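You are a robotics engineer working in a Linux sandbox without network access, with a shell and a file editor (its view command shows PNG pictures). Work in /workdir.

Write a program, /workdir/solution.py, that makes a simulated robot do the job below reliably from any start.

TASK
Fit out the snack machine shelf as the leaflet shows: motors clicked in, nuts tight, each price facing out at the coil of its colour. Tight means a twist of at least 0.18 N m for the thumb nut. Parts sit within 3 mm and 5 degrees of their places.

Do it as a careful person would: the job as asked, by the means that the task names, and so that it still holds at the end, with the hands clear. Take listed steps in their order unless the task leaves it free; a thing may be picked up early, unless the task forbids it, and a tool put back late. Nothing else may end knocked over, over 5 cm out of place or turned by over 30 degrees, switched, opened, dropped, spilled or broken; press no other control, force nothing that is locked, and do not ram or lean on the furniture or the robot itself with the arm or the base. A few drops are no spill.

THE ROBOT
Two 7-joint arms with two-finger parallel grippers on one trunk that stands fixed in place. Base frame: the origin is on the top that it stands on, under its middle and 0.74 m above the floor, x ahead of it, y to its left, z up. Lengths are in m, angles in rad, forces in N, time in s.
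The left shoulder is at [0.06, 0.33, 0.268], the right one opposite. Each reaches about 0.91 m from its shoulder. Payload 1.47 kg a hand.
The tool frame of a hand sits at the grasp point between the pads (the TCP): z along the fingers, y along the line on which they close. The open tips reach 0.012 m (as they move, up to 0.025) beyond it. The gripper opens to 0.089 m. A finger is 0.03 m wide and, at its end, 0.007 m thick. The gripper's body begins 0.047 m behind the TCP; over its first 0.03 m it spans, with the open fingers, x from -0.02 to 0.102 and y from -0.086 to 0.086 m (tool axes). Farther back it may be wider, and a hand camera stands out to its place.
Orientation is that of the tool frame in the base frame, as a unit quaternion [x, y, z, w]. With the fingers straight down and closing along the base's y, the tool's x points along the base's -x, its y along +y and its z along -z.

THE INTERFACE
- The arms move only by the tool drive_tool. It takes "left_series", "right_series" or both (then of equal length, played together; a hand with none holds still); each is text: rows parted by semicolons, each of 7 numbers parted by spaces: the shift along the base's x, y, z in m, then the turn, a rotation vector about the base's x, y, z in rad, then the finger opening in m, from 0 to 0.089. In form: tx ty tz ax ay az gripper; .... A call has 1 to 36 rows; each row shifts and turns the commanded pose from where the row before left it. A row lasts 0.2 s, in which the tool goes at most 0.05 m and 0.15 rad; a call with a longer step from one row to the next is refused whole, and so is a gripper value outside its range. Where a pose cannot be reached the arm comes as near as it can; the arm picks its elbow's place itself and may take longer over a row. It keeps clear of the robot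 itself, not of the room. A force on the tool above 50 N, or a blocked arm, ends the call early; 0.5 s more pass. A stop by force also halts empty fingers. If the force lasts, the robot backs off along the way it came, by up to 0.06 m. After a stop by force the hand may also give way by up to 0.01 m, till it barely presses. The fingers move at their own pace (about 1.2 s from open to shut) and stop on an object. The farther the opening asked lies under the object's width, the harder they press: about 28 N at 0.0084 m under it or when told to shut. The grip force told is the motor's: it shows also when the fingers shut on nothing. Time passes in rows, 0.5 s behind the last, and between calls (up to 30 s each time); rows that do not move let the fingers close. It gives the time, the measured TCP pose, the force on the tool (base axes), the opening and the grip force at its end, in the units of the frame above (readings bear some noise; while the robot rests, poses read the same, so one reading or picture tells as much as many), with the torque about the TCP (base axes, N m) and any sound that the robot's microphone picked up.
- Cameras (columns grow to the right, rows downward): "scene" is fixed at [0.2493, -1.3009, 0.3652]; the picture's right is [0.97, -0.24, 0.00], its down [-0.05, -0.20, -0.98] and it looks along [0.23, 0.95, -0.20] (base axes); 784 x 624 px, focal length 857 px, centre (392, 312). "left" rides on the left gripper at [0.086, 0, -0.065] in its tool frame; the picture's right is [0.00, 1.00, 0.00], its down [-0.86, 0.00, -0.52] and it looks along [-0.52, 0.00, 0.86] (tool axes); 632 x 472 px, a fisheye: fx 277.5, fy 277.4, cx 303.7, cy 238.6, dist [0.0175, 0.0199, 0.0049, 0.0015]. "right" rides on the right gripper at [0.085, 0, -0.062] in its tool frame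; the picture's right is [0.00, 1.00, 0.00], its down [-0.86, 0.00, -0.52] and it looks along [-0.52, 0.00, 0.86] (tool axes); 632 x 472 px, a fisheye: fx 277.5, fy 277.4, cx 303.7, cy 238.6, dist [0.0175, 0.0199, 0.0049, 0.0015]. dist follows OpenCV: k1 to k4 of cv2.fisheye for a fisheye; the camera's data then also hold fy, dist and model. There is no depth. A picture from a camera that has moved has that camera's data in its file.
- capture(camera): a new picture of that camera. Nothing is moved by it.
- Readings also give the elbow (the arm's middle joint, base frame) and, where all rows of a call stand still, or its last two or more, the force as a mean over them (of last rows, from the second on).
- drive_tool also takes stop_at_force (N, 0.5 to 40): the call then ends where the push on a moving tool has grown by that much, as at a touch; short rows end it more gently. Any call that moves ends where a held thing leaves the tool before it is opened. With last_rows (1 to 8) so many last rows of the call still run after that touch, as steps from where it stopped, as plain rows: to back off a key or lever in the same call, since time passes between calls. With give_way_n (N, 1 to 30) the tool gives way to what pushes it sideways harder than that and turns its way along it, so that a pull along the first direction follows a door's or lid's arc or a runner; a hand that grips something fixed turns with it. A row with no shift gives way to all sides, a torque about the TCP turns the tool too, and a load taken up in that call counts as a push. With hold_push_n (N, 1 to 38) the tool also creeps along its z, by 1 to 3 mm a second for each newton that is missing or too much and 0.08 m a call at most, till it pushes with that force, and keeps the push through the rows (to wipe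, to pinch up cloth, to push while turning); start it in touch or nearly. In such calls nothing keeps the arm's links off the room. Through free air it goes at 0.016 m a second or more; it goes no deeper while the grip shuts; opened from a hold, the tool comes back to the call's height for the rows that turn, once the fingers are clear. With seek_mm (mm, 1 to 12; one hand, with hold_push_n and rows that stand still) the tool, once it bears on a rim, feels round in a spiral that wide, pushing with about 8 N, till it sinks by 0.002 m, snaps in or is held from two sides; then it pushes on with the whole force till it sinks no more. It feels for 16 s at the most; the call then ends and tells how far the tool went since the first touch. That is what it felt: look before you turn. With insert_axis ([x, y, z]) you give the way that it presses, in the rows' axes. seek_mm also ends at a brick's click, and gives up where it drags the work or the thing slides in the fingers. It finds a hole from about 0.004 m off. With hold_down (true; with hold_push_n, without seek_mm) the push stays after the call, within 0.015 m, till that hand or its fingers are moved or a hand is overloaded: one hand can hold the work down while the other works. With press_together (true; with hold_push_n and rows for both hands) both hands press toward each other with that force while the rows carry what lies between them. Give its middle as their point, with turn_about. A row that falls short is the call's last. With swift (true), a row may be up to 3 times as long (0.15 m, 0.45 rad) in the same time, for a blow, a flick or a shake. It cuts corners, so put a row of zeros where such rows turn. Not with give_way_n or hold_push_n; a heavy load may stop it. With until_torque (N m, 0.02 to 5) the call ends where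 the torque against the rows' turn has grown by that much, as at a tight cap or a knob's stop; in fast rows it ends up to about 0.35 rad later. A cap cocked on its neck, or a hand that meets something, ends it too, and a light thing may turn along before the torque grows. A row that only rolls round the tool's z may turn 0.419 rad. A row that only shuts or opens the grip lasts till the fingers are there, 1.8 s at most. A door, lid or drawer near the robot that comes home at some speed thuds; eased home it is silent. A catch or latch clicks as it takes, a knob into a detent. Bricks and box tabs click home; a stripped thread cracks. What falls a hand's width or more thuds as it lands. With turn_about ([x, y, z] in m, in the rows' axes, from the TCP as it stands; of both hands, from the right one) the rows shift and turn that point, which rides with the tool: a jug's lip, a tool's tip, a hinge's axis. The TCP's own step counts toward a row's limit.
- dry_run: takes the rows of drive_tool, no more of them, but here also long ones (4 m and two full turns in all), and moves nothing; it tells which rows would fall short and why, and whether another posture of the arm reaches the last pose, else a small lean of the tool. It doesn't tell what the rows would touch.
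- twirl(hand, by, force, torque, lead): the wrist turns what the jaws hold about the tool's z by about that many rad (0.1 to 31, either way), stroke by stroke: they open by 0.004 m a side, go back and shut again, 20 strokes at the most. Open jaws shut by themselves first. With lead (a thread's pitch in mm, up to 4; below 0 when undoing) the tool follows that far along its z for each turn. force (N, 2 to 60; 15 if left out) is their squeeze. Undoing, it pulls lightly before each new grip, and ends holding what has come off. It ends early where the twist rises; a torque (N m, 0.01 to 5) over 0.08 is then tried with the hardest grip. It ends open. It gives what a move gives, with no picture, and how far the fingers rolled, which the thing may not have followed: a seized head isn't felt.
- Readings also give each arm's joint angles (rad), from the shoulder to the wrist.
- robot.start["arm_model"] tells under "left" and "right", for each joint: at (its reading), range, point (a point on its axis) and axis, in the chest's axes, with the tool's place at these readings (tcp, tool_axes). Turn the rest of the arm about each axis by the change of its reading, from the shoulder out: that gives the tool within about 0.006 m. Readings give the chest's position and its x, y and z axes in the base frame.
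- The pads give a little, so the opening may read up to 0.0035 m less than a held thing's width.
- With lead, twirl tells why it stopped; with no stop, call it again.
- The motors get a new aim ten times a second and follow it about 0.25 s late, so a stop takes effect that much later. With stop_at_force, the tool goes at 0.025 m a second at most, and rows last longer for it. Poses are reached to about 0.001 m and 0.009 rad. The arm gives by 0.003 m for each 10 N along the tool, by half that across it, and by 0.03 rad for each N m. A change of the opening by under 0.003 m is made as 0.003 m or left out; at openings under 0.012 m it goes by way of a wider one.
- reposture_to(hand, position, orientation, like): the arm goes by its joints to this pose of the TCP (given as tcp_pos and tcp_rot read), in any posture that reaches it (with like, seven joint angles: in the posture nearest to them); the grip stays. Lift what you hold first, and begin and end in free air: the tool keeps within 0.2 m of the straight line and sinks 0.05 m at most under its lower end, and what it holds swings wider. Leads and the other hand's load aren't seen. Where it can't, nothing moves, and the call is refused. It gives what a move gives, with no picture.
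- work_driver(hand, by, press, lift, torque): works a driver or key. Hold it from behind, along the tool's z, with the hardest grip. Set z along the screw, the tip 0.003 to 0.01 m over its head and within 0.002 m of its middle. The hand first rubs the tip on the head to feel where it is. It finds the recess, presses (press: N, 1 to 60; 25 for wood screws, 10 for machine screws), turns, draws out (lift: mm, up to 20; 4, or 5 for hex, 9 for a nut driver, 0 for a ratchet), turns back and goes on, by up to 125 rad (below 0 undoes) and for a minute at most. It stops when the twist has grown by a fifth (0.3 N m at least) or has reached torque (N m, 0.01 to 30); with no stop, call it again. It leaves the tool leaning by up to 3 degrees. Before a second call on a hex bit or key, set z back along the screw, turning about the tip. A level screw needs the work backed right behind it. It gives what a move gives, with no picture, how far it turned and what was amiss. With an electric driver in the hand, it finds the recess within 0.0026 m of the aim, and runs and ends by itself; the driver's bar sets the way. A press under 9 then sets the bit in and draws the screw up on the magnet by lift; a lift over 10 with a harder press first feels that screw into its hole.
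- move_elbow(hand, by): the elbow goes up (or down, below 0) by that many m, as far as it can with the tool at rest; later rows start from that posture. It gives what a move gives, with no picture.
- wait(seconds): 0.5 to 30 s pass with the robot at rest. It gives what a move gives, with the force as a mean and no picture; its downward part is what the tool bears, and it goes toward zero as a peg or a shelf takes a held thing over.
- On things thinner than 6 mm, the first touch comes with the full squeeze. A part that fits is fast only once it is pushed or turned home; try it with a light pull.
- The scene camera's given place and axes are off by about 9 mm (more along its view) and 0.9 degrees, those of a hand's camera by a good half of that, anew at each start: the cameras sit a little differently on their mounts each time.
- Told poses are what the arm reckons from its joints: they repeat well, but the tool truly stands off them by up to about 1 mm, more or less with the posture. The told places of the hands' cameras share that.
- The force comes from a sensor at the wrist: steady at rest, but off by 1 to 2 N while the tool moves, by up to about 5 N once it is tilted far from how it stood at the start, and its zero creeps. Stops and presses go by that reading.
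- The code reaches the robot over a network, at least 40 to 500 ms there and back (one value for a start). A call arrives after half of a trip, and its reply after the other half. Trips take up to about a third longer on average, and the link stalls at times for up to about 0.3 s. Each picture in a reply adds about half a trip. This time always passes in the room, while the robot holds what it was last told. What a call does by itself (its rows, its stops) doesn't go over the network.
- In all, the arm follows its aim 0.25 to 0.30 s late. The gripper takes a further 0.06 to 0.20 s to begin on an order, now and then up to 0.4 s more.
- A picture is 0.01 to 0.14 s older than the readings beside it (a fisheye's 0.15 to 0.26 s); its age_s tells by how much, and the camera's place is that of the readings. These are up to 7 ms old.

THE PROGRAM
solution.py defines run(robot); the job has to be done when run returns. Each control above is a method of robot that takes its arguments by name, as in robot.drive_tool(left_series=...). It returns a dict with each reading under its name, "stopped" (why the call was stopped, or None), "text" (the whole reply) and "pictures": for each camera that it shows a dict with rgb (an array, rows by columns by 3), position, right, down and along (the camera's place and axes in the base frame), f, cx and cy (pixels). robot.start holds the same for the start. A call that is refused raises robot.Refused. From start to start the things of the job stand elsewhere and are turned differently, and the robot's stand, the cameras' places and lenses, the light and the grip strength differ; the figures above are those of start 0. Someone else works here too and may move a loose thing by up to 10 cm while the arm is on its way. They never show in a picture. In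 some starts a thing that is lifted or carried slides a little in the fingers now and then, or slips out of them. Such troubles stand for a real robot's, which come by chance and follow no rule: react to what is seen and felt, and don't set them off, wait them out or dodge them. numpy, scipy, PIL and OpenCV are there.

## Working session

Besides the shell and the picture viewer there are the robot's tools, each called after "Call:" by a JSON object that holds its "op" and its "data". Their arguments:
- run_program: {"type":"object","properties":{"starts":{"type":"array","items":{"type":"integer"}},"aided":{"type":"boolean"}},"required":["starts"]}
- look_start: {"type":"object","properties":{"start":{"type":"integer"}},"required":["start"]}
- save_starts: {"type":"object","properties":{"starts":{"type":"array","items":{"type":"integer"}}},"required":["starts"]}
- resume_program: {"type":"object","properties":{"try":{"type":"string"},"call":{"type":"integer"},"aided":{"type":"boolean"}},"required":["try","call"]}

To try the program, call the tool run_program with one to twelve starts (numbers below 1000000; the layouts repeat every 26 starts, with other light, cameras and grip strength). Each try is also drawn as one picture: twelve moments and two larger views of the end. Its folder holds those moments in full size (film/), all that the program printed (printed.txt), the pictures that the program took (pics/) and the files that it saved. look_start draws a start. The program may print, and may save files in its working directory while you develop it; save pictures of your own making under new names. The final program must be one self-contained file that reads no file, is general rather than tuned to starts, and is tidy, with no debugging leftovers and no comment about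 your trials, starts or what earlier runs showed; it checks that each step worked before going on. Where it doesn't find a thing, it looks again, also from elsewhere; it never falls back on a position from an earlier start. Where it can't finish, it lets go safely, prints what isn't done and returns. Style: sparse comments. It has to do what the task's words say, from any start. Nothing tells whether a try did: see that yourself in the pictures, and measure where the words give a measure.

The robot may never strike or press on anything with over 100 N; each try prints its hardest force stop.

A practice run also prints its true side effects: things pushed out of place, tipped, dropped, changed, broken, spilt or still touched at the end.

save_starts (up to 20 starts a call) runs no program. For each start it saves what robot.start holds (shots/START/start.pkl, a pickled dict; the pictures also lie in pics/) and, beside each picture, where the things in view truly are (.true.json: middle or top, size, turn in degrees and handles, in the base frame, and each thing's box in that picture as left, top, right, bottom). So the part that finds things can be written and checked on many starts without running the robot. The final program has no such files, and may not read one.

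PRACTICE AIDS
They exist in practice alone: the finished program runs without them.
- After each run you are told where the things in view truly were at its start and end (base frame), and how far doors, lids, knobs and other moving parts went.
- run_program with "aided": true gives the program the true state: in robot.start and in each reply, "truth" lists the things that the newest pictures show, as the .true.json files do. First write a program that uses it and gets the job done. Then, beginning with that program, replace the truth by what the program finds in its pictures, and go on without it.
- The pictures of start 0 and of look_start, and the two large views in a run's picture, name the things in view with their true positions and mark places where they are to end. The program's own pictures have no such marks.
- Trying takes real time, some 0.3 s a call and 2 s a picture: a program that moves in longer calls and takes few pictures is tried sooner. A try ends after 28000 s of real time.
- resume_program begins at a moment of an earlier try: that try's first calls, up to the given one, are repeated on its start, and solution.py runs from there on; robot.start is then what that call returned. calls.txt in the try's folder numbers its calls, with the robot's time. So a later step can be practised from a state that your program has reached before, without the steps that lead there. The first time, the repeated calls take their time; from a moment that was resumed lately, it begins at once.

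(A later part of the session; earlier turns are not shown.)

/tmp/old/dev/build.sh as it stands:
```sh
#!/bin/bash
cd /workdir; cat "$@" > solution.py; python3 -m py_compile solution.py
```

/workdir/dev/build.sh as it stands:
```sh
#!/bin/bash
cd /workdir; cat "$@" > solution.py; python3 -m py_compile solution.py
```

```bash
cd /workdir; dev/build.sh src/[a-y]_*.py; python3 -m py_compile solution.py; python3 -m pyflakes solution.py 2>&1 | head -5; diff /tmp/final_040.py solution.py; cp solution.py /tmp/final_051.py
```

```text
python3.13: No module named pyflakes
491a492,495
> class Impasse(Snag):
>     """No plan was found from where the arms are."""
> 
> 
499a504,505
> LEEWAY = np.array([0.09, 0.09, 0.09, 0.05, 0.09, 0.09, 0.09])  # kept from the ends of the joints' ranges
> OUTREACH = 0.1  # with its wrist nearer to the column's axis, an arm may swing its elbow anywhere
635a642,644
>     def outreach(self, centres):
>         return norm(centres[:, -3, :2] - self.chain.shoulder[:2])
> 
652c661,663
<                 gap = around.links_gap(self.links(q)) if around else 1.0
---
>                 centres = self.links(q)
>                 gap = around.links_gap(centres) if around else 1.0
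>                 found &= self.outreach(centres) > OUTREACH
668c679
<         return np.where(room.min(1) > 0.05, cost, np.inf)
---
>         return np.where((room > LEEWAY).all(1), cost, np.inf)
698a710
>         outreach = min(OUTREACH, self.outreach(self.links([q0, q1])).min() - 0.006)
702c714
<             return (around.links_gap(centres) > elbow_room) & (around.berth(centres) > berth)
---
>             return (around.links_gap(centres) > elbow_room) & (around.berth(centres) > berth) & (self.outreach(centres) > outreach)
820c832
<             raise Snag('no clear way')
---
>             raise Impasse('no clear way')
1459c1471
<     """The walls stand close behind the table and a little way off its ends."""
---
>     """The walls stand right behind the table and a little way off its ends; these bounds leave some room before them."""
1461c1473
<     return (sides + np.where(facing > 0.7, 0.025, 0.12)[:, None] * Z)[facing > -0.7]
---
>     return (sides + np.where(facing > 0.7, -0.012, 0.12)[:, None] * Z)[facing > -0.7]
1509,1515c1521,1526
<         if now < 0.3 or other.load:
<             return
<         around, parks = self.around(other), []
<         for T, q, strain in self.parks(other):
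<             cost = crowding(q) + 0.05 * (strain + np.abs(q - other.joints).sum())
<             if cost < now - 0.1 and around.hand_gap(T, 0.089) > 0.02:
<                 parks.append((cost, T, q))
---
>         if now > 0.3 and not other.load:
>             self.park(other, self.around(other), crowding, now - 0.1)
> 
>     def park(self, arm, around, crowding=lambda q: 0, most=np.inf, squeeze=0.0):
>         parks = [(crowding(q) + 0.05 * (strain + np.abs(q - arm.joints).sum()), T, q) for T, q, strain in self.parks(arm)]
>         parks = [(cost, T, q) for cost, T, q in parks if cost < most and around.hand_gap(T, 0.089) > 0.02]
1517,1518c1528,1535
<             if other.way(around, T, q):
<                 return other.travel(around, T, q)
---
>             if arm.way(around, T, q, None, squeeze):
>                 return arm.travel(around, T, q)
> 
>     def unfold(self, arm):
>         """Parks an arm that may be too cornered to rise straight up, going no lower than it is."""
>         around = self.around(arm)
>         around.floor = np.clip(carry(arm.aim, corners_of(hand_boxes(arm.read('opening'))))[:, 2].min() - 0.018, 0, around.floor)
>         self.park(arm, around, squeeze=0.01)
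1581c1598
<             raise Snag('no place to look from')
---
>             raise Impasse('no place to look from')
2098a2116
>         self.blame(2)
2102a2121
>                 self.blame(-2)
2104d2122
<         self.blame(2)
2288c2306
<         self.table, self.errands = Table(robot), []
---
>         self.table, self.errands, self.cornered = Table(robot), [], False
2322c2340
<         raise Snag('no way to take it')
---
>         raise Impasse('no way to take it')
2350a2369
>         cornered, self.cornered = self.cornered, False
2352a2372,2373
>             if cornered:
>                 self.table.unfold(arm)
2377a2399
>                 self.cornered = isinstance(snag, Impasse)
2388a2411
>                 self.cornered = True
```

Call:
{"op": "run_program", "data": {"starts": [134,135,136,137,138,139,140,141,152,158]}}

```text
start 134: the program ran to its end; ended at 1405 s after 562 calls; force stops 0; side effects: none; picture: runs/051_start134/film.png
truly, at the start (base frame, m): snack machine shelf middle [0.368, -0.127, 0.039], turned -45.0 degrees; lane divider middle [-0.02, 0.192, 0.036], turned -68.0 degrees; lane divider middle [-0.004, 0.151, 0.036], turned -68.0 degrees; red snack coil middle [0.149, 0.01, 0.028], turned -44.0 degrees; red price tag middle [0.617, -0.324, 0.021], turned -67.0 degrees; yellow snack coil middle [0.127, 0.114, 0.028], turned -50.0 degrees; yellow price tag middle [0.516, -0.367, 0.021], turned -67.0 degrees; green snack coil middle [0.302, 0.053, 0.028], turned -43.0 degrees; green price tag middle [0.567, -0.345, 0.021], turned -67.0 degrees; motor cover middle [0.73, -0.166, 0.011], turned -127.0 degrees; coil motor middle [0.293, -0.34, 0.02], turned 103.0 degrees; coil motor middle [0.423, -0.315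, 0.02], turned -129.0 degrees; coil motor middle [0.585, -0.171, 0.02], turned 23.0 degrees; thumb nut middle [0.345, -0.453, 0.008], turned -94.0 degrees; thumb nut middle [0.513, -0.473, 0.008], turned -157.0 degrees; leaflet middle [0.57, 0.093, 0.133], turned -46.0 degrees
truly, at the end (base frame, m): snack machine shelf middle [0.368, -0.127, 0.039], turned -45.0 degrees; lane divider middle [0.38, -0.166, 0.034], turned -45.0 degrees; lane divider middle [0.329, -0.116, 0.034], turned -45.0 degrees; red snack coil middle [0.314, -0.08, 0.034], turned -45.0 degrees; red price tag middle [0.232, -0.16, 0.026], turned -45.0 degrees; yellow snack coil middle [0.364, -0.131, 0.034], turned -44.0 degrees; yellow price tag middle [0.283, -0.212, 0.026], turned -45.0 degrees; green snack coil middle [0.415, -0.181, 0.034], turned -45.0 degrees; green price tag middle [0.334, -0.263, 0.026], turned -45.0 degrees; motor cover middle [0.441, -0.055, 0.074], turned -45.0 degrees; coil motor middle [0.488, -0.109, 0.035], turned -45.0 degrees; coil motor middle [0.438, -0.058, 0.035], turned -46.0 degrees; coil motor middle [0.387, -0.007, 0.035], turned -45.0 degrees; thumb nut middle [0.415, -0.03, 0.075], turned -35.0 degrees; thumb nut middle [0.465, -0.081, 0.075], turned -126.0 degrees; price tag holder middle [0.566, -0.345, 0.008], turned -67.0 degrees
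All parts are fitted.

start 135: the program ran to its end; ended at 1260 s after 531 calls; force stops 0; side effects: none; picture: runs/051_start135/film.png
truly, at the start (base frame, m): snack machine shelf middle [0.419, -0.147, 0.039], turned -41.0 degrees; lane divider middle [0.116, 0.197, 0.036], turned -45.0 degrees; lane divider middle [0.147, 0.166, 0.036], turned -45.0 degrees; red snack coil middle [0.222, 0.017, 0.028], turned -45.0 degrees; red price tag middle [0.487, -0.413, 0.021], turned -52.0 degrees; yellow snack coil middle [0.201, 0.102, 0.028], turned -44.0 degrees; yellow price tag middle [0.401, -0.481, 0.021], turned -52.0 degrees; green snack coil middle [0.297, -0.021, 0.028], turned -39.0 degrees; green price tag middle [0.444, -0.447, 0.021], turned -52.0 degrees; motor cover middle [0.719, -0.266, 0.011], turned 39.0 degrees; coil motor middle [0.36, -0.383, 0.02], turned -44.0 degrees; coil motor middle [0.502, -0.319, 0.02], turned -150.0 degrees; coil motor middle [0.597, -0.251, 0.029], turned -33.0 degrees; thumb nut middle [0.56, -0.378, 0.008], turned -107.0 degrees; thumb nut middle [0.766, -0.35, 0.008], turned -120.0 degrees; leaflet middle [0.627, 0.02, 0.133], turned -49.0 degrees
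truly, at the end (base frame, m): snack machine shelf middle [0.42, -0.147, 0.039], turned -41.0 degrees; lane divider middle [0.434, -0.186, 0.034], turned -41.0 degrees; lane divider middle [0.38, -0.138, 0.034], turned -41.0 degrees; red snack coil middle [0.363, -0.103, 0.034], turned -41.0 degrees; red price tag middle [0.287, -0.19, 0.026], turned -41.0 degrees; yellow snack coil middle [0.416, -0.15, 0.034], turned -41.0 degrees; yellow price tag middle [0.341, -0.237, 0.026], turned -41.0 degrees; green snack coil middle [0.47, -0.198, 0.034], turned -41.0 degrees; green price tag middle [0.395, -0.284, 0.026], turned -41.0 degrees; motor cover middle [0.488, -0.07, 0.074], turned 139.0 degrees; coil motor middle [0.539, -0.12, 0.035], turned -41.0 degrees; coil motor middle [0.484, -0.073, 0.035], turned -41.0 degrees; coil motor middle [0.43, -0.025, 0.035], turned -41.0 degrees; price tag holder middle [0.444, -0.446, 0.008], turned -53.0 degrees; leaflet middle [0.627, 0.02, 0.133], turned -49.0 degrees
All parts are fitted.

start 136: the program ran to its end; ended at 1396 s after 543 calls; force stops 0; side effects: none; picture: runs/051_start136/film.png
truly, at the start (base frame, m): snack machine shelf middle [0.431, -0.143, 0.039], turned 139.0 degrees; lane divider middle [0.109, 0.214, 0.036], turned -49.0 degrees; lane divider middle [0.137, 0.181, 0.036], turned -49.0 degrees; red snack coil middle [0.222, 0.017, 0.028], turned -45.0 degrees; red price tag middle [0.654, -0.383, 0.021], turned -60.0 degrees; yellow snack coil middle [0.165, 0.08, 0.028], turned -49.0 degrees; yellow price tag middle [0.559, -0.438, 0.021], turned -60.0 degrees; green snack coil middle [0.313, -0.015, 0.028], turned -51.0 degrees; green price tag middle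 [0.607, -0.41, 0.021], turned -60.0 degrees; motor cover middle [0.702, -0.238, 0.011], turned -41.0 degrees; coil motor middle [0.354, -0.349, 0.02], turned 99.0 degrees; coil motor middle [0.478, -0.368, 0.02], turned 138.0 degrees; coil motor middle [0.608, -0.262, 0.02], turned -167.0 degrees; thumb nut middle [0.457, -0.449, 0.008], turned -94.0 degrees; thumb nut middle [0.779, -0.4, 0.008], turned 130.0 degrees; leaflet middle [0.618, 0.052, 0.133], turned -45.0 degrees
truly, at the end (base frame, m): snack machine shelf middle [0.431, -0.143, 0.039], turned 139.0 degrees; lane divider middle [0.417, -0.105, 0.034], turned 139.0 degrees; lane divider middle [0.47, -0.153, 0.034], turned 139.0 degrees; red snack coil middle [0.489, -0.187, 0.034], turned 138.0 degrees; red price tag middle [0.565, -0.101, 0.026], turned 139.0 degrees; yellow snack coil middle [0.434, -0.14, 0.034], turned 139.0 degrees; yellow price tag middle [0.511, -0.054, 0.026], turned 139.0 degrees; green snack coil middle [0.38, -0.092, 0.034], turned 139.0 degrees; green price tag middle [0.457, -0.006, 0.026], turned 138.0 degrees; motor cover middle [0.362, -0.22, 0.074], turned -41.0 degrees; coil motor middle [0.419, -0.265, 0.035], turned 139.0 degrees; coil motor middle [0.365, -0.217, 0.035], turned 139.0 degrees; coil motor middle [0.312, -0.169, 0.035], turned 138.0 degrees; thumb nut middle [0.39, -0.244, 0.075], turned -61.0 degrees; thumb nut middle [0.336, -0.196, 0.075], turned -162.0 degrees; leaflet middle [0.618, 0.052, 0.133], turned -45.0 degrees
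All parts are fitted.

start 137: the program ran to its end; ended at 1326 s after 540 calls; force stops 0; side effects: none; picture: runs/051_start137/film.png
truly, at the start (base frame, m): snack machine shelf middle [0.327, -0.095, 0.039], turned -45.0 degrees; lane divider middle [-0.07, 0.169, 0.036], turned -46.0 degrees; lane divider middle [-0.039, 0.137, 0.036], turned -46.0 degrees; red snack coil middle [0.144, 0.085, 0.028], turned -38.0 degrees; red price tag middle [0.461, -0.379, 0.021], turned -54.0 degrees; yellow snack coil middle [0.077, 0.151, 0.028], turned -48.0 degrees; yellow price tag middle [0.372, -0.443, 0.021], turned -54.0 degrees; green snack coil middle [0.217, 0.034, 0.028], turned -46.0 degrees; green price tag middle [0.416, -0.411, 0.021], turned -54.0 degrees; motor cover middle [0.676, -0.246, 0.011], turned -57.0 degrees; coil motor middle [0.222, -0.383, 0.02], turned -101.0 degrees; coil motor middle [0.383, -0.281, 0.02], turned 49.0 degrees; coil motor middle [0.474, -0.229, 0.029], turned -37.0 degrees; thumb nut middle [0.498, -0.449, 0.008], turned -171.0 degrees; thumb nut middle [0.544, -0.353, 0.008], turned 97.0 degrees; leaflet middle [0.537, 0.119, 0.133], turned -45.0 degrees
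truly, at the end (base frame, m): snack machine shelf middle [0.327, -0.096, 0.039], turned -45.0 degrees; lane divider middle [0.339, -0.135, 0.034], turned -45.0 degrees; lane divider middle [0.289, -0.084, 0.034], turned -45.0 degrees; red snack coil middle [0.272, -0.049, 0.034], turned -45.0 degrees; red price tag middle [0.191, -0.129, 0.026], turned -44.0 degrees; yellow snack coil middle [0.323, -0.099, 0.034], turned -45.0 degrees; yellow price tag middle [0.242, -0.18, 0.026], turned -45.0 degrees; green snack coil middle [0.375, -0.149, 0.034], turned -45.0 degrees; green price tag middle [0.294, -0.231, 0.026], turned -45.0 degrees; motor cover middle [0.4, -0.023, 0.074], turned -45.0 degrees; coil motor middle [0.448, -0.077, 0.035], turned -45.0 degrees; coil motor middle [0.397, -0.026, 0.035], turned -45.0 degrees; coil motor middle [0.346, 0.025, 0.035], turned -45.0 degrees; thumb nut middle [0.425, -0.049, 0.075], turned -143.0 degrees; thumb nut middle [0.374, 0.002, 0.075], turned 128.0 degrees; price tag holder middle [0.416, -0.411, 0.008], turned -55.0 degrees
All parts are fitted.

start 138: the program ran to its end; ended at 1237 s after 504 calls; force stops 0; side effects: none; picture: runs/051_start138/film.png
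truly, at the start (base frame, m): snack machine shelf middle [0.392, -0.304, 0.039], turned -94.0 degrees; lane divider middle [0.497, 0.173, 0.036], turned -116.0 degrees; lane divider middle [0.477, 0.134, 0.036], turned -116.0 degrees; red snack coil middle [0.428, -0.033, 0.028], turned 92.0 degrees; red price tag middle [0.386, -0.587, 0.021], turned -90.0 degrees; yellow snack coil middle [0.398, 0.045, 0.028], turned -90.0 degrees; yellow price tag middle [0.276, -0.586, 0.021], turned -90.0 degrees; green snack coil middle [0.397, -0.111, 0.028], turned -89.0 degrees; green price tag middle [0.331, -0.587, 0.021], turned -90.0 degrees; motor cover middle [0.483, -0.549, 0.011], turned 90.0 degrees; coil motor middle [0.136, -0.459, 0.02], turned 20.0 degrees; coil motor middle [0.342, -0.445, 0.02], turned 12.0 degrees; coil motor middle [0.421, -0.513, 0.029], turned -90.0 degrees; thumb nut middle [0.201, -0.518, 0.008], turned -25.0 degrees; thumb nut middle [0.244, -0.468, 0.008], turned -155.0 degrees; divider rack middle [0.487, 0.153, 0.011], turned -116.0 degrees
truly, at the end (base frame, m): snack machine shelf middle [0.392, -0.304, 0.039], turned -94.0 degrees; lane divider middle [0.372, -0.338, 0.034], turned -94.0 degrees; lane divider middle [0.375, -0.267, 0.034], turned -94.0 degrees; red snack coil middle [0.392, -0.232, 0.034], turned -93.0 degrees; red price tag middle [0.277, -0.225, 0.026], turned -93.0 degrees; yellow snack coil middle [0.387, -0.303, 0.034], turned -93.0 degrees; yellow price tag middle [0.273, -0.296, 0.026], turned -94.0 degrees; green snack coil middle [0.383, -0.375, 0.034], turned -94.0 degrees; green price tag middle [0.268, -0.368, 0.026], turned -94.0 degrees; motor cover middle [0.495, -0.311, 0.074], turned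 86.0 degrees; coil motor middle [0.486, -0.382, 0.035], turned -94.0 degrees; coil motor middle [0.491, -0.31, 0.035], turned -94.0 degrees; coil motor middle [0.495, -0.238, 0.035], turned -94.0 degrees; thumb nut middle [0.492, -0.346, 0.075], turned 49.0 degrees; thumb nut middle [0.496, -0.274, 0.075], turned -80.0 degrees; price tag holder middle [0.331, -0.587, 0.008], turned -90.0 degrees
All parts are fitted.

start 139: the program ran to its end; ended at 1808 s after 765 calls; force stops 0; side effects: none; picture: runs/051_start139/film.png
truly, at the start (base frame, m): snack machine shelf middle [0.406, -0.304, 0.039], turned -90.0 degrees; lane divider middle [0.444, 0.181, 0.036], turned -74.0 degrees; lane divider middle [0.456, 0.138, 0.036], turned -74.0 degrees; red snack coil middle [0.435, -0.051, 0.028], turned -90.0 degrees; red price tag middle [0.311, -0.583, 0.021], turned -85.0 degrees; yellow snack coil middle [0.349, 0.03, 0.028], turned -91.0 degrees; yellow price tag middle [0.202, -0.593, 0.021], turned -85.0 degrees; green snack coil middle [0.415, -0.128, 0.028], turned 91.0 degrees; green price tag middle [0.257, -0.588, 0.021], turned -85.0 degrees; motor cover middle [0.518, -0.646, 0.011], turned -111.0 degrees; coil motor middle [0.215, -0.466, 0.02], turned 42.0 degrees; coil motor middle [0.318, -0.495, 0.02], turned -64.0 degrees; coil motor middle [0.501, -0.467, 0.02], turned -13.0 degrees; thumb nut middle [0.342, -0.777, 0.008], turned -170.0 degrees; thumb nut middle [0.318, -0.663, 0.008], turned 139.0 degrees; divider rack middle [0.45, 0.16, 0.011], turned -74.0 degrees
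truly, at the end (base frame, m): snack machine shelf middle [0.405, -0.304, 0.039], turned -90.0 degrees; lane divider middle [0.387, -0.268, 0.034], turned -90.0 degrees; lane divider middle [0.386, -0.34, 0.034], turned -90.0 degrees; red snack coil middle [0.402, -0.231, 0.034], turned -90.0 degrees; red price tag middle [0.286, -0.231, 0.026], turned -90.0 degrees; yellow snack coil middle [0.401, -0.304, 0.034], turned -90.0 degrees; yellow price tag middle [0.286, -0.303, 0.026], turned -90.0 degrees; green snack coil middle [0.401, -0.376, 0.034], turned -90.0 degrees; green price tag middle [0.285, -0.375, 0.026], turned -90.0 degrees; motor cover middle [0.508, -0.305, 0.074], turned -90.0 degrees; coil motor middle [0.504, -0.376, 0.035], turned -90.0 degrees; coil motor middle [0.504, -0.304, 0.035], turned -90.0 degrees; coil motor middle [0.504, -0.232, 0.035], turned -90.0 degrees; thumb nut middle [0.507, -0.34, 0.075], turned -116.0 degrees; thumb nut middle [0.508, -0.268, 0.075], turned 152.0 degrees; price tag holder middle [0.255, -0.588, 0.008], turned -86.0 degrees
divider: it is not in its seat
thumb nut: stopped in row 10 (right hand): the held thing left the tool; the commanded pose is now the measured one
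red price tag: stopped in row 5 (right hand): the held thing left the tool; the commanded pose is now the measured one
red price tag: stopped (left hand): the held thing left the tool; the commanded pose is now the measured one
All parts are fitted.

start 140: the program ran to its end; ended at 1532 s after 639 calls; force stops 0; side effects: none; picture: runs/051_start140/film.png
truly, at the start (base frame, m): snack machine shelf middle [0.369, -0.293, 0.039], turned 87.0 degrees; lane divider middle [0.448, 0.2, 0.036], turned -117.0 degrees; lane divider middle [0.428, 0.16, 0.036], turned -117.0 degrees; red snack coil middle [0.376, -0.046, 0.028], turned -88.0 degrees; red price tag middle [0.407, -0.558, 0.021], turned -83.0 degrees; yellow snack coil middle [0.352, 0.047, 0.028], turned -84.0 degrees; yellow price tag middle [0.298, -0.572, 0.021], turned -83.0 degrees; green snack coil middle [0.369, -0.13, 0.028], turned -90.0 degrees; green price tag middle [0.352, -0.565, 0.021], turned -83.0 degrees; motor cover middle [0.484, -0.535, 0.011], turned -86.0 degrees; coil motor middle [0.152, -0.399, 0.02], turned -153.0 degrees; coil motor middle [0.236, -0.463, 0.02], turned 109.0 degrees; coil motor middle [0.407, -0.474, 0.02], turned -98.0 degrees; thumb nut middle [0.131, -0.533, 0.008], turned 66.0 degrees; thumb nut middle [0.391, -0.657, 0.008], turned 113.0 degrees; leaflet middle [0.667, -0.321, 0.133], turned -88.0 degrees
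truly, at the end (base frame, m): snack machine shelf middle [0.367, -0.292, 0.039], turned 87.0 degrees; lane divider middle [0.388, -0.257, 0.034], turned 87.0 degrees; lane divider middle [0.385, -0.329, 0.034], turned 87.0 degrees; red snack coil middle [0.369, -0.365, 0.034], turned 87.0 degrees; red price tag middle [0.484, -0.37, 0.026], turned 87.0 degrees; yellow snack coil middle [0.372, -0.293, 0.034], turned 88.0 degrees; yellow price tag middle [0.487, -0.298, 0.026], turned 87.0 degrees; green snack coil middle [0.375, -0.221, 0.034], turned 87.0 degrees; green price tag middle [0.491, -0.226, 0.026], turned 88.0 degrees; motor cover middle [0.266, -0.287, 0.074], turned -93.0 degrees; coil motor middle [0.269, -0.288, 0.035], turned 87.0 degrees; coil motor middle [0.266, -0.36, 0.035], turned 87.0 degrees; coil motor middle [0.272, -0.216, 0.035], turned 87.0 degrees; thumb nut middle [0.264, -0.324, 0.075], turned 83.0 degrees; thumb nut middle [0.267, -0.252, 0.075], turned 121.0 degrees; leaflet middle [0.667, -0.321, 0.133], turned -88.0 degrees
motor: it has slid in the fingers and needs a new grip
yellow coil: stopped in row 4 (right hand): the held thing left the tool; the commanded pose is now the measured one
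red price tag: stopped in row 14 (right hand): the held thing left the tool; the commanded pose is now the measured one
All parts are fitted.

start 141: the program ran to its end; ended at 1328 s after 537 calls; force stops 0; side effects: none; picture: runs/051_start141/film.png
truly, at the start (base frame, m): snack machine shelf middle [0.437, -0.142, 0.039], turned -46.0 degrees; lane divider middle [0.085, 0.182, 0.036], turned -40.0 degrees; lane divider middle [0.119, 0.154, 0.036], turned -40.0 degrees; red snack coil middle [0.238, 0.035, 0.028], turned -47.0 degrees; red price tag middle [0.625, -0.34, 0.021], turned -38.0 degrees; yellow snack coil middle [0.171, 0.089, 0.028], turned -51.0 degrees; yellow price tag middle [0.557, -0.426, 0.021], turned -38.0 degrees; green snack coil middle [0.217, -0.112, 0.028], turned -38.0 degrees; green price tag middle [0.591, -0.383, 0.021], turned -38.0 degrees; motor cover middle [0.742, -0.252, 0.011], turned -142.0 degrees; coil motor middle [0.359, -0.453, 0.02], turned -42.0 degrees; coil motor middle [0.454, -0.384, 0.02], turned -54.0 degrees; coil motor middle [0.572, -0.281, 0.02], turned 139.0 degrees; thumb nut middle [0.472, -0.508, 0.008], turned -51.0 degrees; thumb nut middle [0.659, -0.459, 0.008], turned 38.0 degrees; leaflet middle [0.614, 0.02, 0.133], turned -45.0 degrees
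truly, at the end (base frame, m): snack machine shelf middle [0.436, -0.142, 0.039], turned -46.0 degrees; lane divider middle [0.448, -0.182, 0.034], turned -46.0 degrees; lane divider middle [0.398, -0.13, 0.034], turned -46.0 degrees; red snack coil middle [0.383, -0.094, 0.034], turned -46.0 degrees; red price tag middle [0.301, -0.173, 0.026], turned -46.0 degrees; yellow snack coil middle [0.432, -0.146, 0.034], turned -46.0 degrees; yellow price tag middle [0.35, -0.225, 0.026], turned -46.0 degrees; green snack coil middle [0.483, -0.198, 0.034], turned -46.0 degrees; green price tag middle [0.4, -0.277, 0.026], turned -46.0 degrees; motor cover middle [0.511, -0.072, 0.074], turned -46.0 degrees; coil motor middle [0.557, -0.126, 0.035], turned -46.0 degrees; coil motor middle [0.508, -0.074, 0.035], turned -46.0 degrees; coil motor middle [0.458, -0.022, 0.035], turned -46.0 degrees; thumb nut middle [0.485, -0.046, 0.075], turned -10.0 degrees; thumb nut middle [0.535, -0.098, 0.075], turned 41.0 degrees; price tag holder middle [0.591, -0.383, 0.008], turned -38.0 degrees
thumb nut: stopped in row 7 (right hand): the held thing left the tool; the commanded pose is now the measured one
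All parts are fitted.

start 152: the program ran to its end; ended at 1381 s after 605 calls; force stops 0; side effects: none; picture: runs/051_start152/film.png
truly, at the start (base frame, m): snack machine shelf middle [0.409, -0.159, 0.039], turned -48.0 degrees; lane divider middle [0.117, 0.217, 0.036], turned -42.0 degrees; lane divider middle [0.15, 0.187, 0.036], turned -42.0 degrees; red snack coil middle [0.212, 0.002, 0.028], turned -44.0 degrees; red price tag middle [0.564, -0.437, 0.021], turned -53.0 degrees; yellow snack coil middle [0.214, 0.135, 0.028], turned -52.0 degrees; yellow price tag middle [0.477, -0.504, 0.021], turned -53.0 degrees; green snack coil middle [0.278, -0.052, 0.028], turned -49.0 degrees; green price tag middle [0.521, -0.471, 0.021], turned -53.0 degrees; motor cover middle [0.779, -0.208, 0.011], turned 140.0 degrees; coil motor middle [0.384, -0.44, 0.02], turned -127.0 degrees; coil motor middle [0.467, -0.37, 0.029], turned -13.0 degrees; coil motor middle [0.579, -0.239, 0.02], turned -82.0 degrees; thumb nut middle [0.731, -0.518, 0.008], turned -48.0 degrees; thumb nut middle [0.616, -0.33, 0.008], turned -154.0 degrees; price tag holder middle [0.521, -0.471, 0.008], turned -53.0 degrees
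truly, at the end (base frame, m): snack machine shelf middle [0.409, -0.159, 0.039], turned -48.0 degrees; lane divider middle [0.419, -0.198, 0.034], turned -48.0 degrees; lane divider middle [0.37, -0.145, 0.034], turned -48.0 degrees; red snack coil middle [0.358, -0.108, 0.034], turned -48.0 degrees; red price tag middle [0.271, -0.185, 0.026], turned -48.0 degrees; yellow snack coil middle [0.405, -0.161, 0.034], turned -48.0 degrees; yellow price tag middle [0.32, -0.239, 0.026], turned -48.0 degrees; green snack coil middle [0.454, -0.214, 0.034], turned -48.0 degrees; green price tag middle [0.367, -0.292, 0.026], turned -48.0 degrees; motor cover middle [0.486, -0.091, 0.074], turned 132.0 degrees; coil motor middle [0.53, -0.146, 0.035], turned -48.0 degrees; coil motor middle [0.434, -0.039, 0.035], turned -48.0 degrees; coil motor middle [0.482, -0.093, 0.035], turned -48.0 degrees; thumb nut middle [0.509, -0.117, 0.075], turned 1.0 degrees; thumb nut middle [0.461, -0.064, 0.075], turned -161.0 degrees; price tag holder middle [0.52, -0.471, 0.008], turned -53.0 degrees
red coil: stopped in row 1 (right hand): the held thing left the tool; the commanded pose is now the measured one
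thumb nut: it is not in its seat
thumb nut: stopped in row 13 (right hand): the held thing left the tool; the commanded pose is now the measured one
All parts are fitted.

start 158: the program ran to its end; ended at 1266 s after 519 calls; force stops 0; side effects: none; picture: runs/051_start158/film.png
truly, at the start (base frame, m): snack machine shelf middle [0.388, -0.215, 0.039], turned -96.0 degrees; lane divider middle [0.491, 0.297, 0.036], turned -104.0 degrees; lane divider middle [0.48, 0.254, 0.036], turned -104.0 degrees; red snack coil middle [0.402, 0.06, 0.028], turned -88.0 degrees; red price tag middle [0.385, -0.521, 0.021], turned -113.0 degrees; yellow snack coil middle [0.455, 0.153, 0.028], turned -81.0 degrees; yellow price tag middle [0.283, -0.479, 0.021], turned -113.0 degrees; green snack coil middle [0.329, -0.03, 0.028], turned -94.0 degrees; green price tag middle [0.334, -0.5, 0.021], turned -113.0 degrees; motor cover middle [0.492, -0.574, 0.011], turned 110.0 degrees; coil motor middle [0.181, -0.442, 0.02], turned 167.0 degrees; coil motor middle [0.302, -0.4, 0.029], turned -76.0 degrees; coil motor middle [0.534, -0.401, 0.02], turned -68.0 degrees; thumb nut middle [0.277, -0.653, 0.008], turned -128.0 degrees; thumb nut middle [0.322, -0.597, 0.008], turned 56.0 degrees; leaflet middle [0.654, -0.137, 0.133], turned -94.0 degrees
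truly, at the end (base frame, m): snack machine shelf middle [0.388, -0.215, 0.039], turned -96.0 degrees; lane divider middle [0.366, -0.249, 0.034], turned -96.0 degrees; lane divider middle [0.374, -0.178, 0.034], turned -96.0 degrees; red snack coil middle [0.39, -0.143, 0.034], turned -96.0 degrees; red price tag middle [0.277, -0.131, 0.026], turned -96.0 degrees; yellow snack coil middle [0.383, -0.215, 0.034], turned -96.0 degrees; yellow price tag middle [0.269, -0.202, 0.026], turned -96.0 degrees; green snack coil middle [0.376, -0.286, 0.034], turned -96.0 degrees; green price tag middle [0.262, -0.274, 0.026], turned -96.0 degrees; motor cover middle [0.49, -0.227, 0.074], turned 84.0 degrees; coil motor middle [0.478, -0.297, 0.035], turned -97.0 degrees; coil motor middle [0.494, -0.154, 0.035], turned -96.0 degrees; coil motor middle [0.486, -0.225, 0.035], turned -96.0 degrees; thumb nut middle [0.486, -0.262, 0.075], turned -119.0 degrees; thumb nut middle [0.493, -0.19, 0.075], turned 78.0 degrees; price tag holder middle [0.335, -0.5, 0.008], turned -113.0 degrees
All parts are fitted.
```

```bash
cd /workdir && cmp solution.py /tmp/final_051.py && echo same; wc -l solution.py; ls runs | tail -15; ls runs/051_start135; sed -n 1,60p dev/chk.py
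```

```text
same
2424 solution.py
046_start132
047_start126
048_start132
049_start126
050_start126
051_start134
051_start135
051_start136
051_start137
051_start138
051_start139
051_start140
051_start141
051_start152
051_start158
calls.txt
film
film.png
pics
printed.txt
solution.py
import numpy as np,sys
# shelf x y yaw | div div | red coil, red tag, yellow coil, yellow tag, green coil, green tag | cover | motors | nuts   (mm)
want=[[(-36,-19.3),(36,-19.3)]]*2+[[(x,y)] for x in (-72,0,72) for y in (-5,-120.4)]+[[(0,101.9)]]+[[(x,98.2) for x in (-72,0,72)]]*3+[[(-36,101.9),(36,101.9)]]*2
for l in sys.stdin:
    v=[float(x) for x in l.split()]
    c,yaw=np.array(v[1:3]),np.radians(v[3]); P=np.array(v[4:]).reshape(-1,2)-c
    R=np.array([[np.cos(yaw),-np.sin(yaw)],[np.sin(yaw),np.cos(yaw)]]); L=P@R
    e=[min(np.hypot(*(p-w)) for w in ws) for p,ws in zip(L,want)]
    print(int(v[0]),len(L),'max %.1f'%max(e),np.round(e,1).tolist())
```

View /workdir/runs/051_start135/film.png

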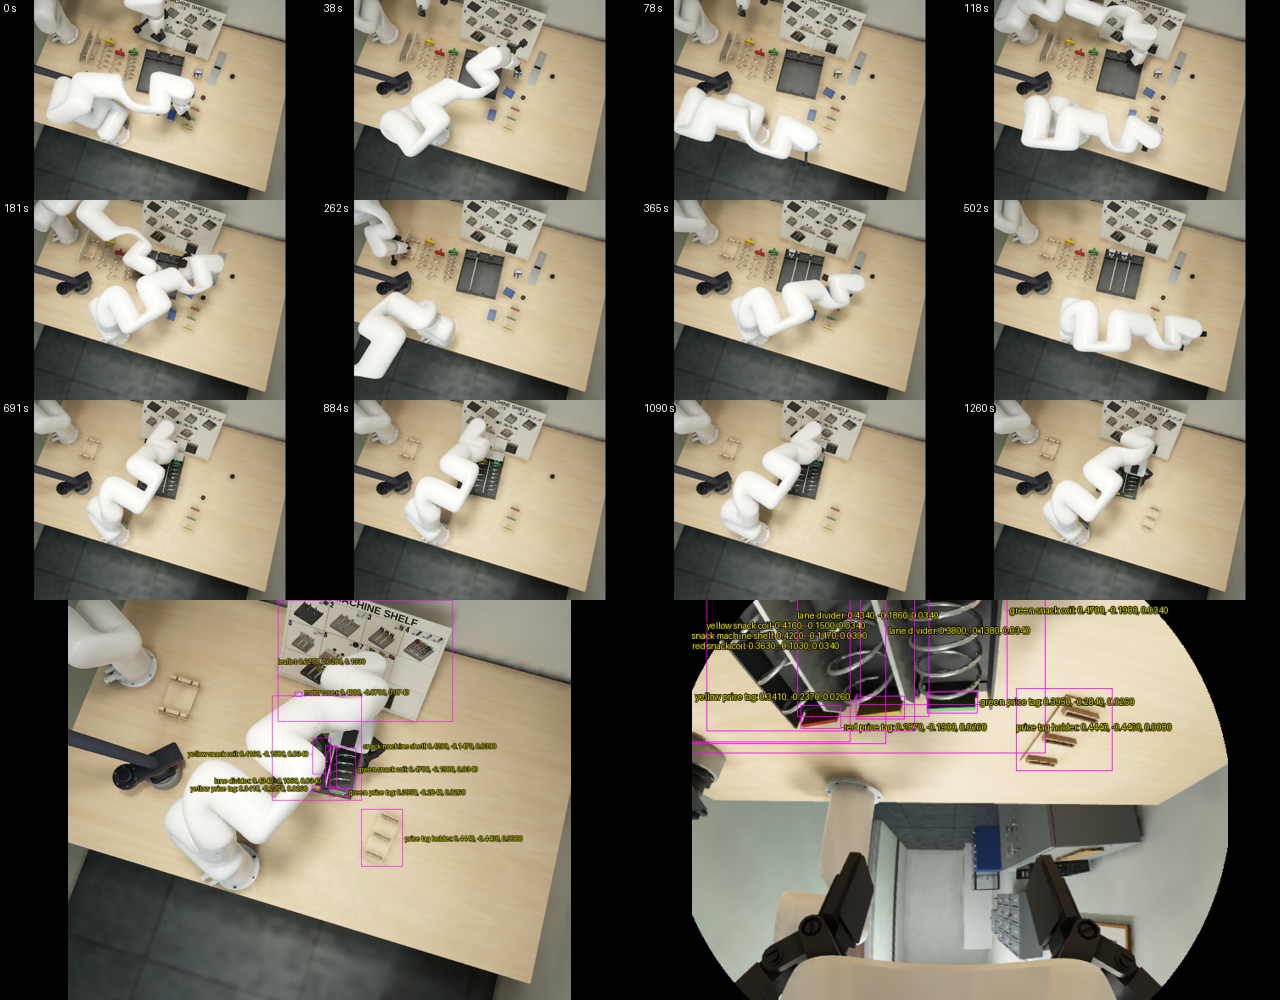

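```bash
cd /workdir && cat runs/051_start135/printed.txt; ls runs/051_start135/pics | grep png | tail -30; ls runs/051_start135/film; grep -n "twirl" runs/051_start135/calls.txt | cut -c1-260
```

```text
All parts are fitted.
345_right.png
354_right.png
362_right.png
366_right.png
375_right.png
383_right.png
388_right.png
396_right.png
405_right.png
410_right.png
418_right.png
427_right.png
431_right.png
439_right.png
460_right.png
465_right.png
473_right.png
494_right.png
499_right.png
511_right.png
523_right.png
528_right.png
532_right.png
540_right.png
551_right.png
556_right.png
561_right.png
569_right.png
579_right.png
584_right.png
00_0s.png
01_38s.png
02_78s.png
03_118s.png
04_181s.png
05_262s.png
06_365s.png
07_502s.png
08_691s.png
09_884s.png
10_1090s.png
11_1260s.png
398:398 760.8 s twirl
400:400 802.1 s twirl
402:402 843.2 s twirl
404:404 884.4 s twirl
406:406 900.5 s twirl
429:429 975.9 s twirl
431:431 1017.1 s twirl
433:433 1058.1 s twirl
435:435 1090.2 s twirl
437:437 1116.3 s twirl
```

```bash
cd /workdir && for d in runs/051_*; do echo "== $d"; cat $d/printed.txt | cut -c1-200; cmp $d/solution.py solution.py; done; ls runs/051_start134/pics | head; find runs/051_start134 -name '*true*' | head
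```

```text
== runs/051_start134
All parts are fitted.
== runs/051_start135
All parts are fitted.
== runs/051_start136
All parts are fitted.
== runs/051_start137
All parts are fitted.
== runs/051_start138
All parts are fitted.
== runs/051_start139
divider: it is not in its seat
thumb nut: stopped in row 10 (right hand): the held thing left the tool; the commanded pose is now the measured one
red price tag: stopped in row 5 (right hand): the held thing left the tool; the commanded pose is now the measured one
red price tag: stopped (left hand): the held thing left the tool; the commanded pose is now the measured one
All parts are fitted.
== runs/051_start140
motor: it has slid in the fingers and needs a new grip
yellow coil: stopped in row 4 (right hand): the held thing left the tool; the commanded pose is now the measured one
red price tag: stopped in row 14 (right hand): the held thing left the tool; the commanded pose is now the measured one
All parts are fitted.
== runs/051_start141
thumb nut: stopped in row 7 (right hand): the held thing left the tool; the commanded pose is now the measured one
All parts are fitted.
== runs/051_start152
red coil: stopped in row 1 (right hand): the held thing left the tool; the commanded pose is now the measured one
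thumb nut: it is not in its seat
thumb nut: stopped in row 13 (right hand): the held thing left the tool; the commanded pose is now the measured one
All parts are fitted.
== runs/051_start158
All parts are fitted.
000_left.json
000_left.png
000_right.json
000_right.png
000_scene.json
000_scene.png
009_right.json
009_right.png
015_left.json
015_left.png
```

```bash
cd /workdir && python3 -c "
from PIL import Image
n=['410','418','427','439','460','465']
W=Image.new('RGB',(632*3,472*2))
for i,k in enumerate(n):
    W.paste(Image.open(f'runs/051_start135/pics/{k}_right.png'),(632*(i%3),472*(i//3)))
W.save('/tmp/nuts135.png')
"; sed -n 395,445p runs/051_start135/calls.txt; grep -n "twirl" -B12 -A25 solution.py | sed -n 1,110p
```

```text
395 720.1 s drive_tool
396 722.3 s drive_tool
397 730.5 s drive_tool
398 760.8 s twirl
399 761.7 s drive_tool
400 802.1 s twirl
401 803.1 s drive_tool
402 843.2 s twirl
403 844.0 s drive_tool
404 884.4 s twirl
405 885.2 s drive_tool
406 900.5 s twirl
407 901.5 s drive_tool
408 903.6 s drive_tool
409 904.6 s drive_tool
410 905.7 s wait
411 905.8 s capture
412 909.3 s reposture_to
413 910.8 s reposture_to
414 911.8 s drive_tool
415 912.9 s wait
416 913.0 s capture
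417 915.0 s drive_tool
418 918.8 s drive_tool
419 922.0 s drive_tool
420 923.5 s drive_tool
421 924.7 s drive_tool
422 928.9 s drive_tool
423 930.0 s wait
424 930.1 s capture
425 931.3 s drive_tool
426 932.9 s drive_tool
427 935.2 s drive_tool
428 936.7 s drive_tool
429 975.9 s twirl
430 976.7 s drive_tool
431 1017.1 s twirl
432 1017.9 s drive_tool
433 1058.1 s twirl
434 1058.9 s drive_tool
435 1090.2 s twirl
436 1091.0 s drive_tool
437 1116.3 s twirl
438 1117.6 s drive_tool
439 1119.8 s drive_tool
440 1120.9 s drive_tool
441 1121.9 s wait
442 1122.0 s capture
443 1125.6 s reposture_to
444 1128.1 s reposture_to
445 1129.2 s drive_tool
2270-        return 'snap' in arm.sounds
2271-
2272-    def tighten(self, seated):
2273-        """Turns the nut down a few strokes at a time, held by its top so that the fingers pass the cover's handle."""
2274-        arm, self.anchored = self.arm, True
2275-        self.thing.haunts = [moved(seated, rise * Z) for rise in (0, 0.003, 0.006)]
2276-        home = np.r_[arm.pose[:2, 3], seated[2, 3] + 0.011 + tip(self.pick.grasp.width)]
2277-        if self.put is self.pick:
2278-            arm.set_jaw(0.036)
2279-        for _ in range(8):
2280-            if arm.jaw:
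2281-                arm.feel([hanging(home, heading(arm.pose))], 8, 0.002)
2282:            stopped = arm.call('twirl', hand=arm.name, by=9, force=20, torque=0.25, lead=1.0) or ''
2283-            arm.catch_up(True)
2284-            arm.jaw = min(float(arm.read('opening')), 0.089)
2285-            if not 0.028 < arm.jaw < 0.042 or norm(arm.pose[:2, 3] - home[:2]) > 0.004:
2286-                break
2287-            if 'torque asked' in stopped:
2288-                return
2289-        self.table.lose(self.table.shelf)
2290-        raise Snag('the nut does not get tight')
2291-
2292-
2293-# ---------------------------------------------------------------- the job
2294-
2295-STEPS = [(kind, shift(*np.array(place) * MM)) for kind, place in (
2296-    *((DIVIDER, (x, -19.3, FLOOR)) for x in (-36, 36)),
2297-    *((MOTOR, (x, 105.7, FLOOR)) for x in LANES.values()),
2298-    *((COILS[colour], (x, 64, 6)) for colour, x in LANES.items()),
2299-    (COVER, (0, STUD_Y, POST_TOP)),
2300-    *((NUT, (x, STUD_Y, 67)) for x in (-36, 36)),
2301-    *((TAGS[colour], (x, POCKET_Y, 9.5)) for colour, x in LANES.items()))]
2302-
2303-
2304-class Job:
2305-    def __init__(self, robot):
2306-        self.table, self.errands, self.cornered = Table(robot), [], False
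2307-
```

View /tmp/nuts135.png

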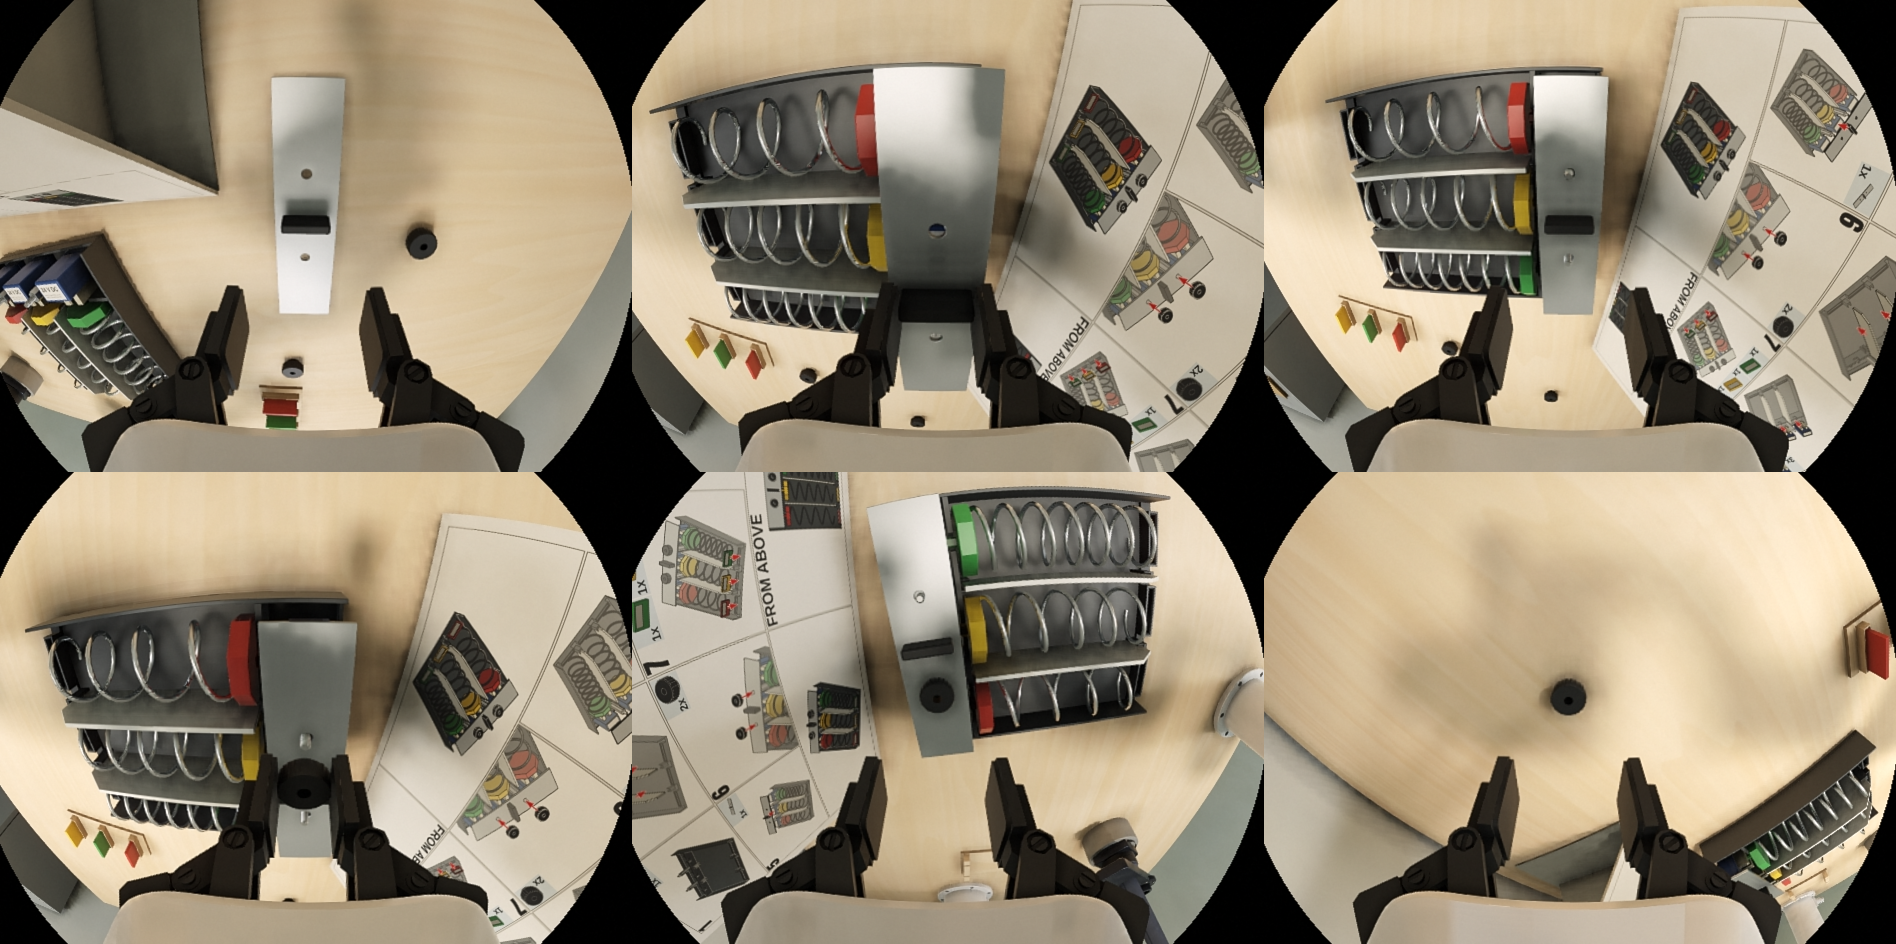

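```bash
cd /workdir && python3 -c "
from PIL import Image
n=['473','494','523','551','579','584']
W=Image.new('RGB',(632*3,472*2))
for i,k in enumerate(n):
    W.paste(Image.open(f'runs/051_start135/pics/{k}_right.png'),(632*(i%3),472*(i//3)))
W.save('/tmp/nuts135b.png')
"; python3 -m py_compile solution.py && grep -nE "open\(|pickle|truth|imwrite|\.save\(" solution.py | head
```

```text
(no output)
```

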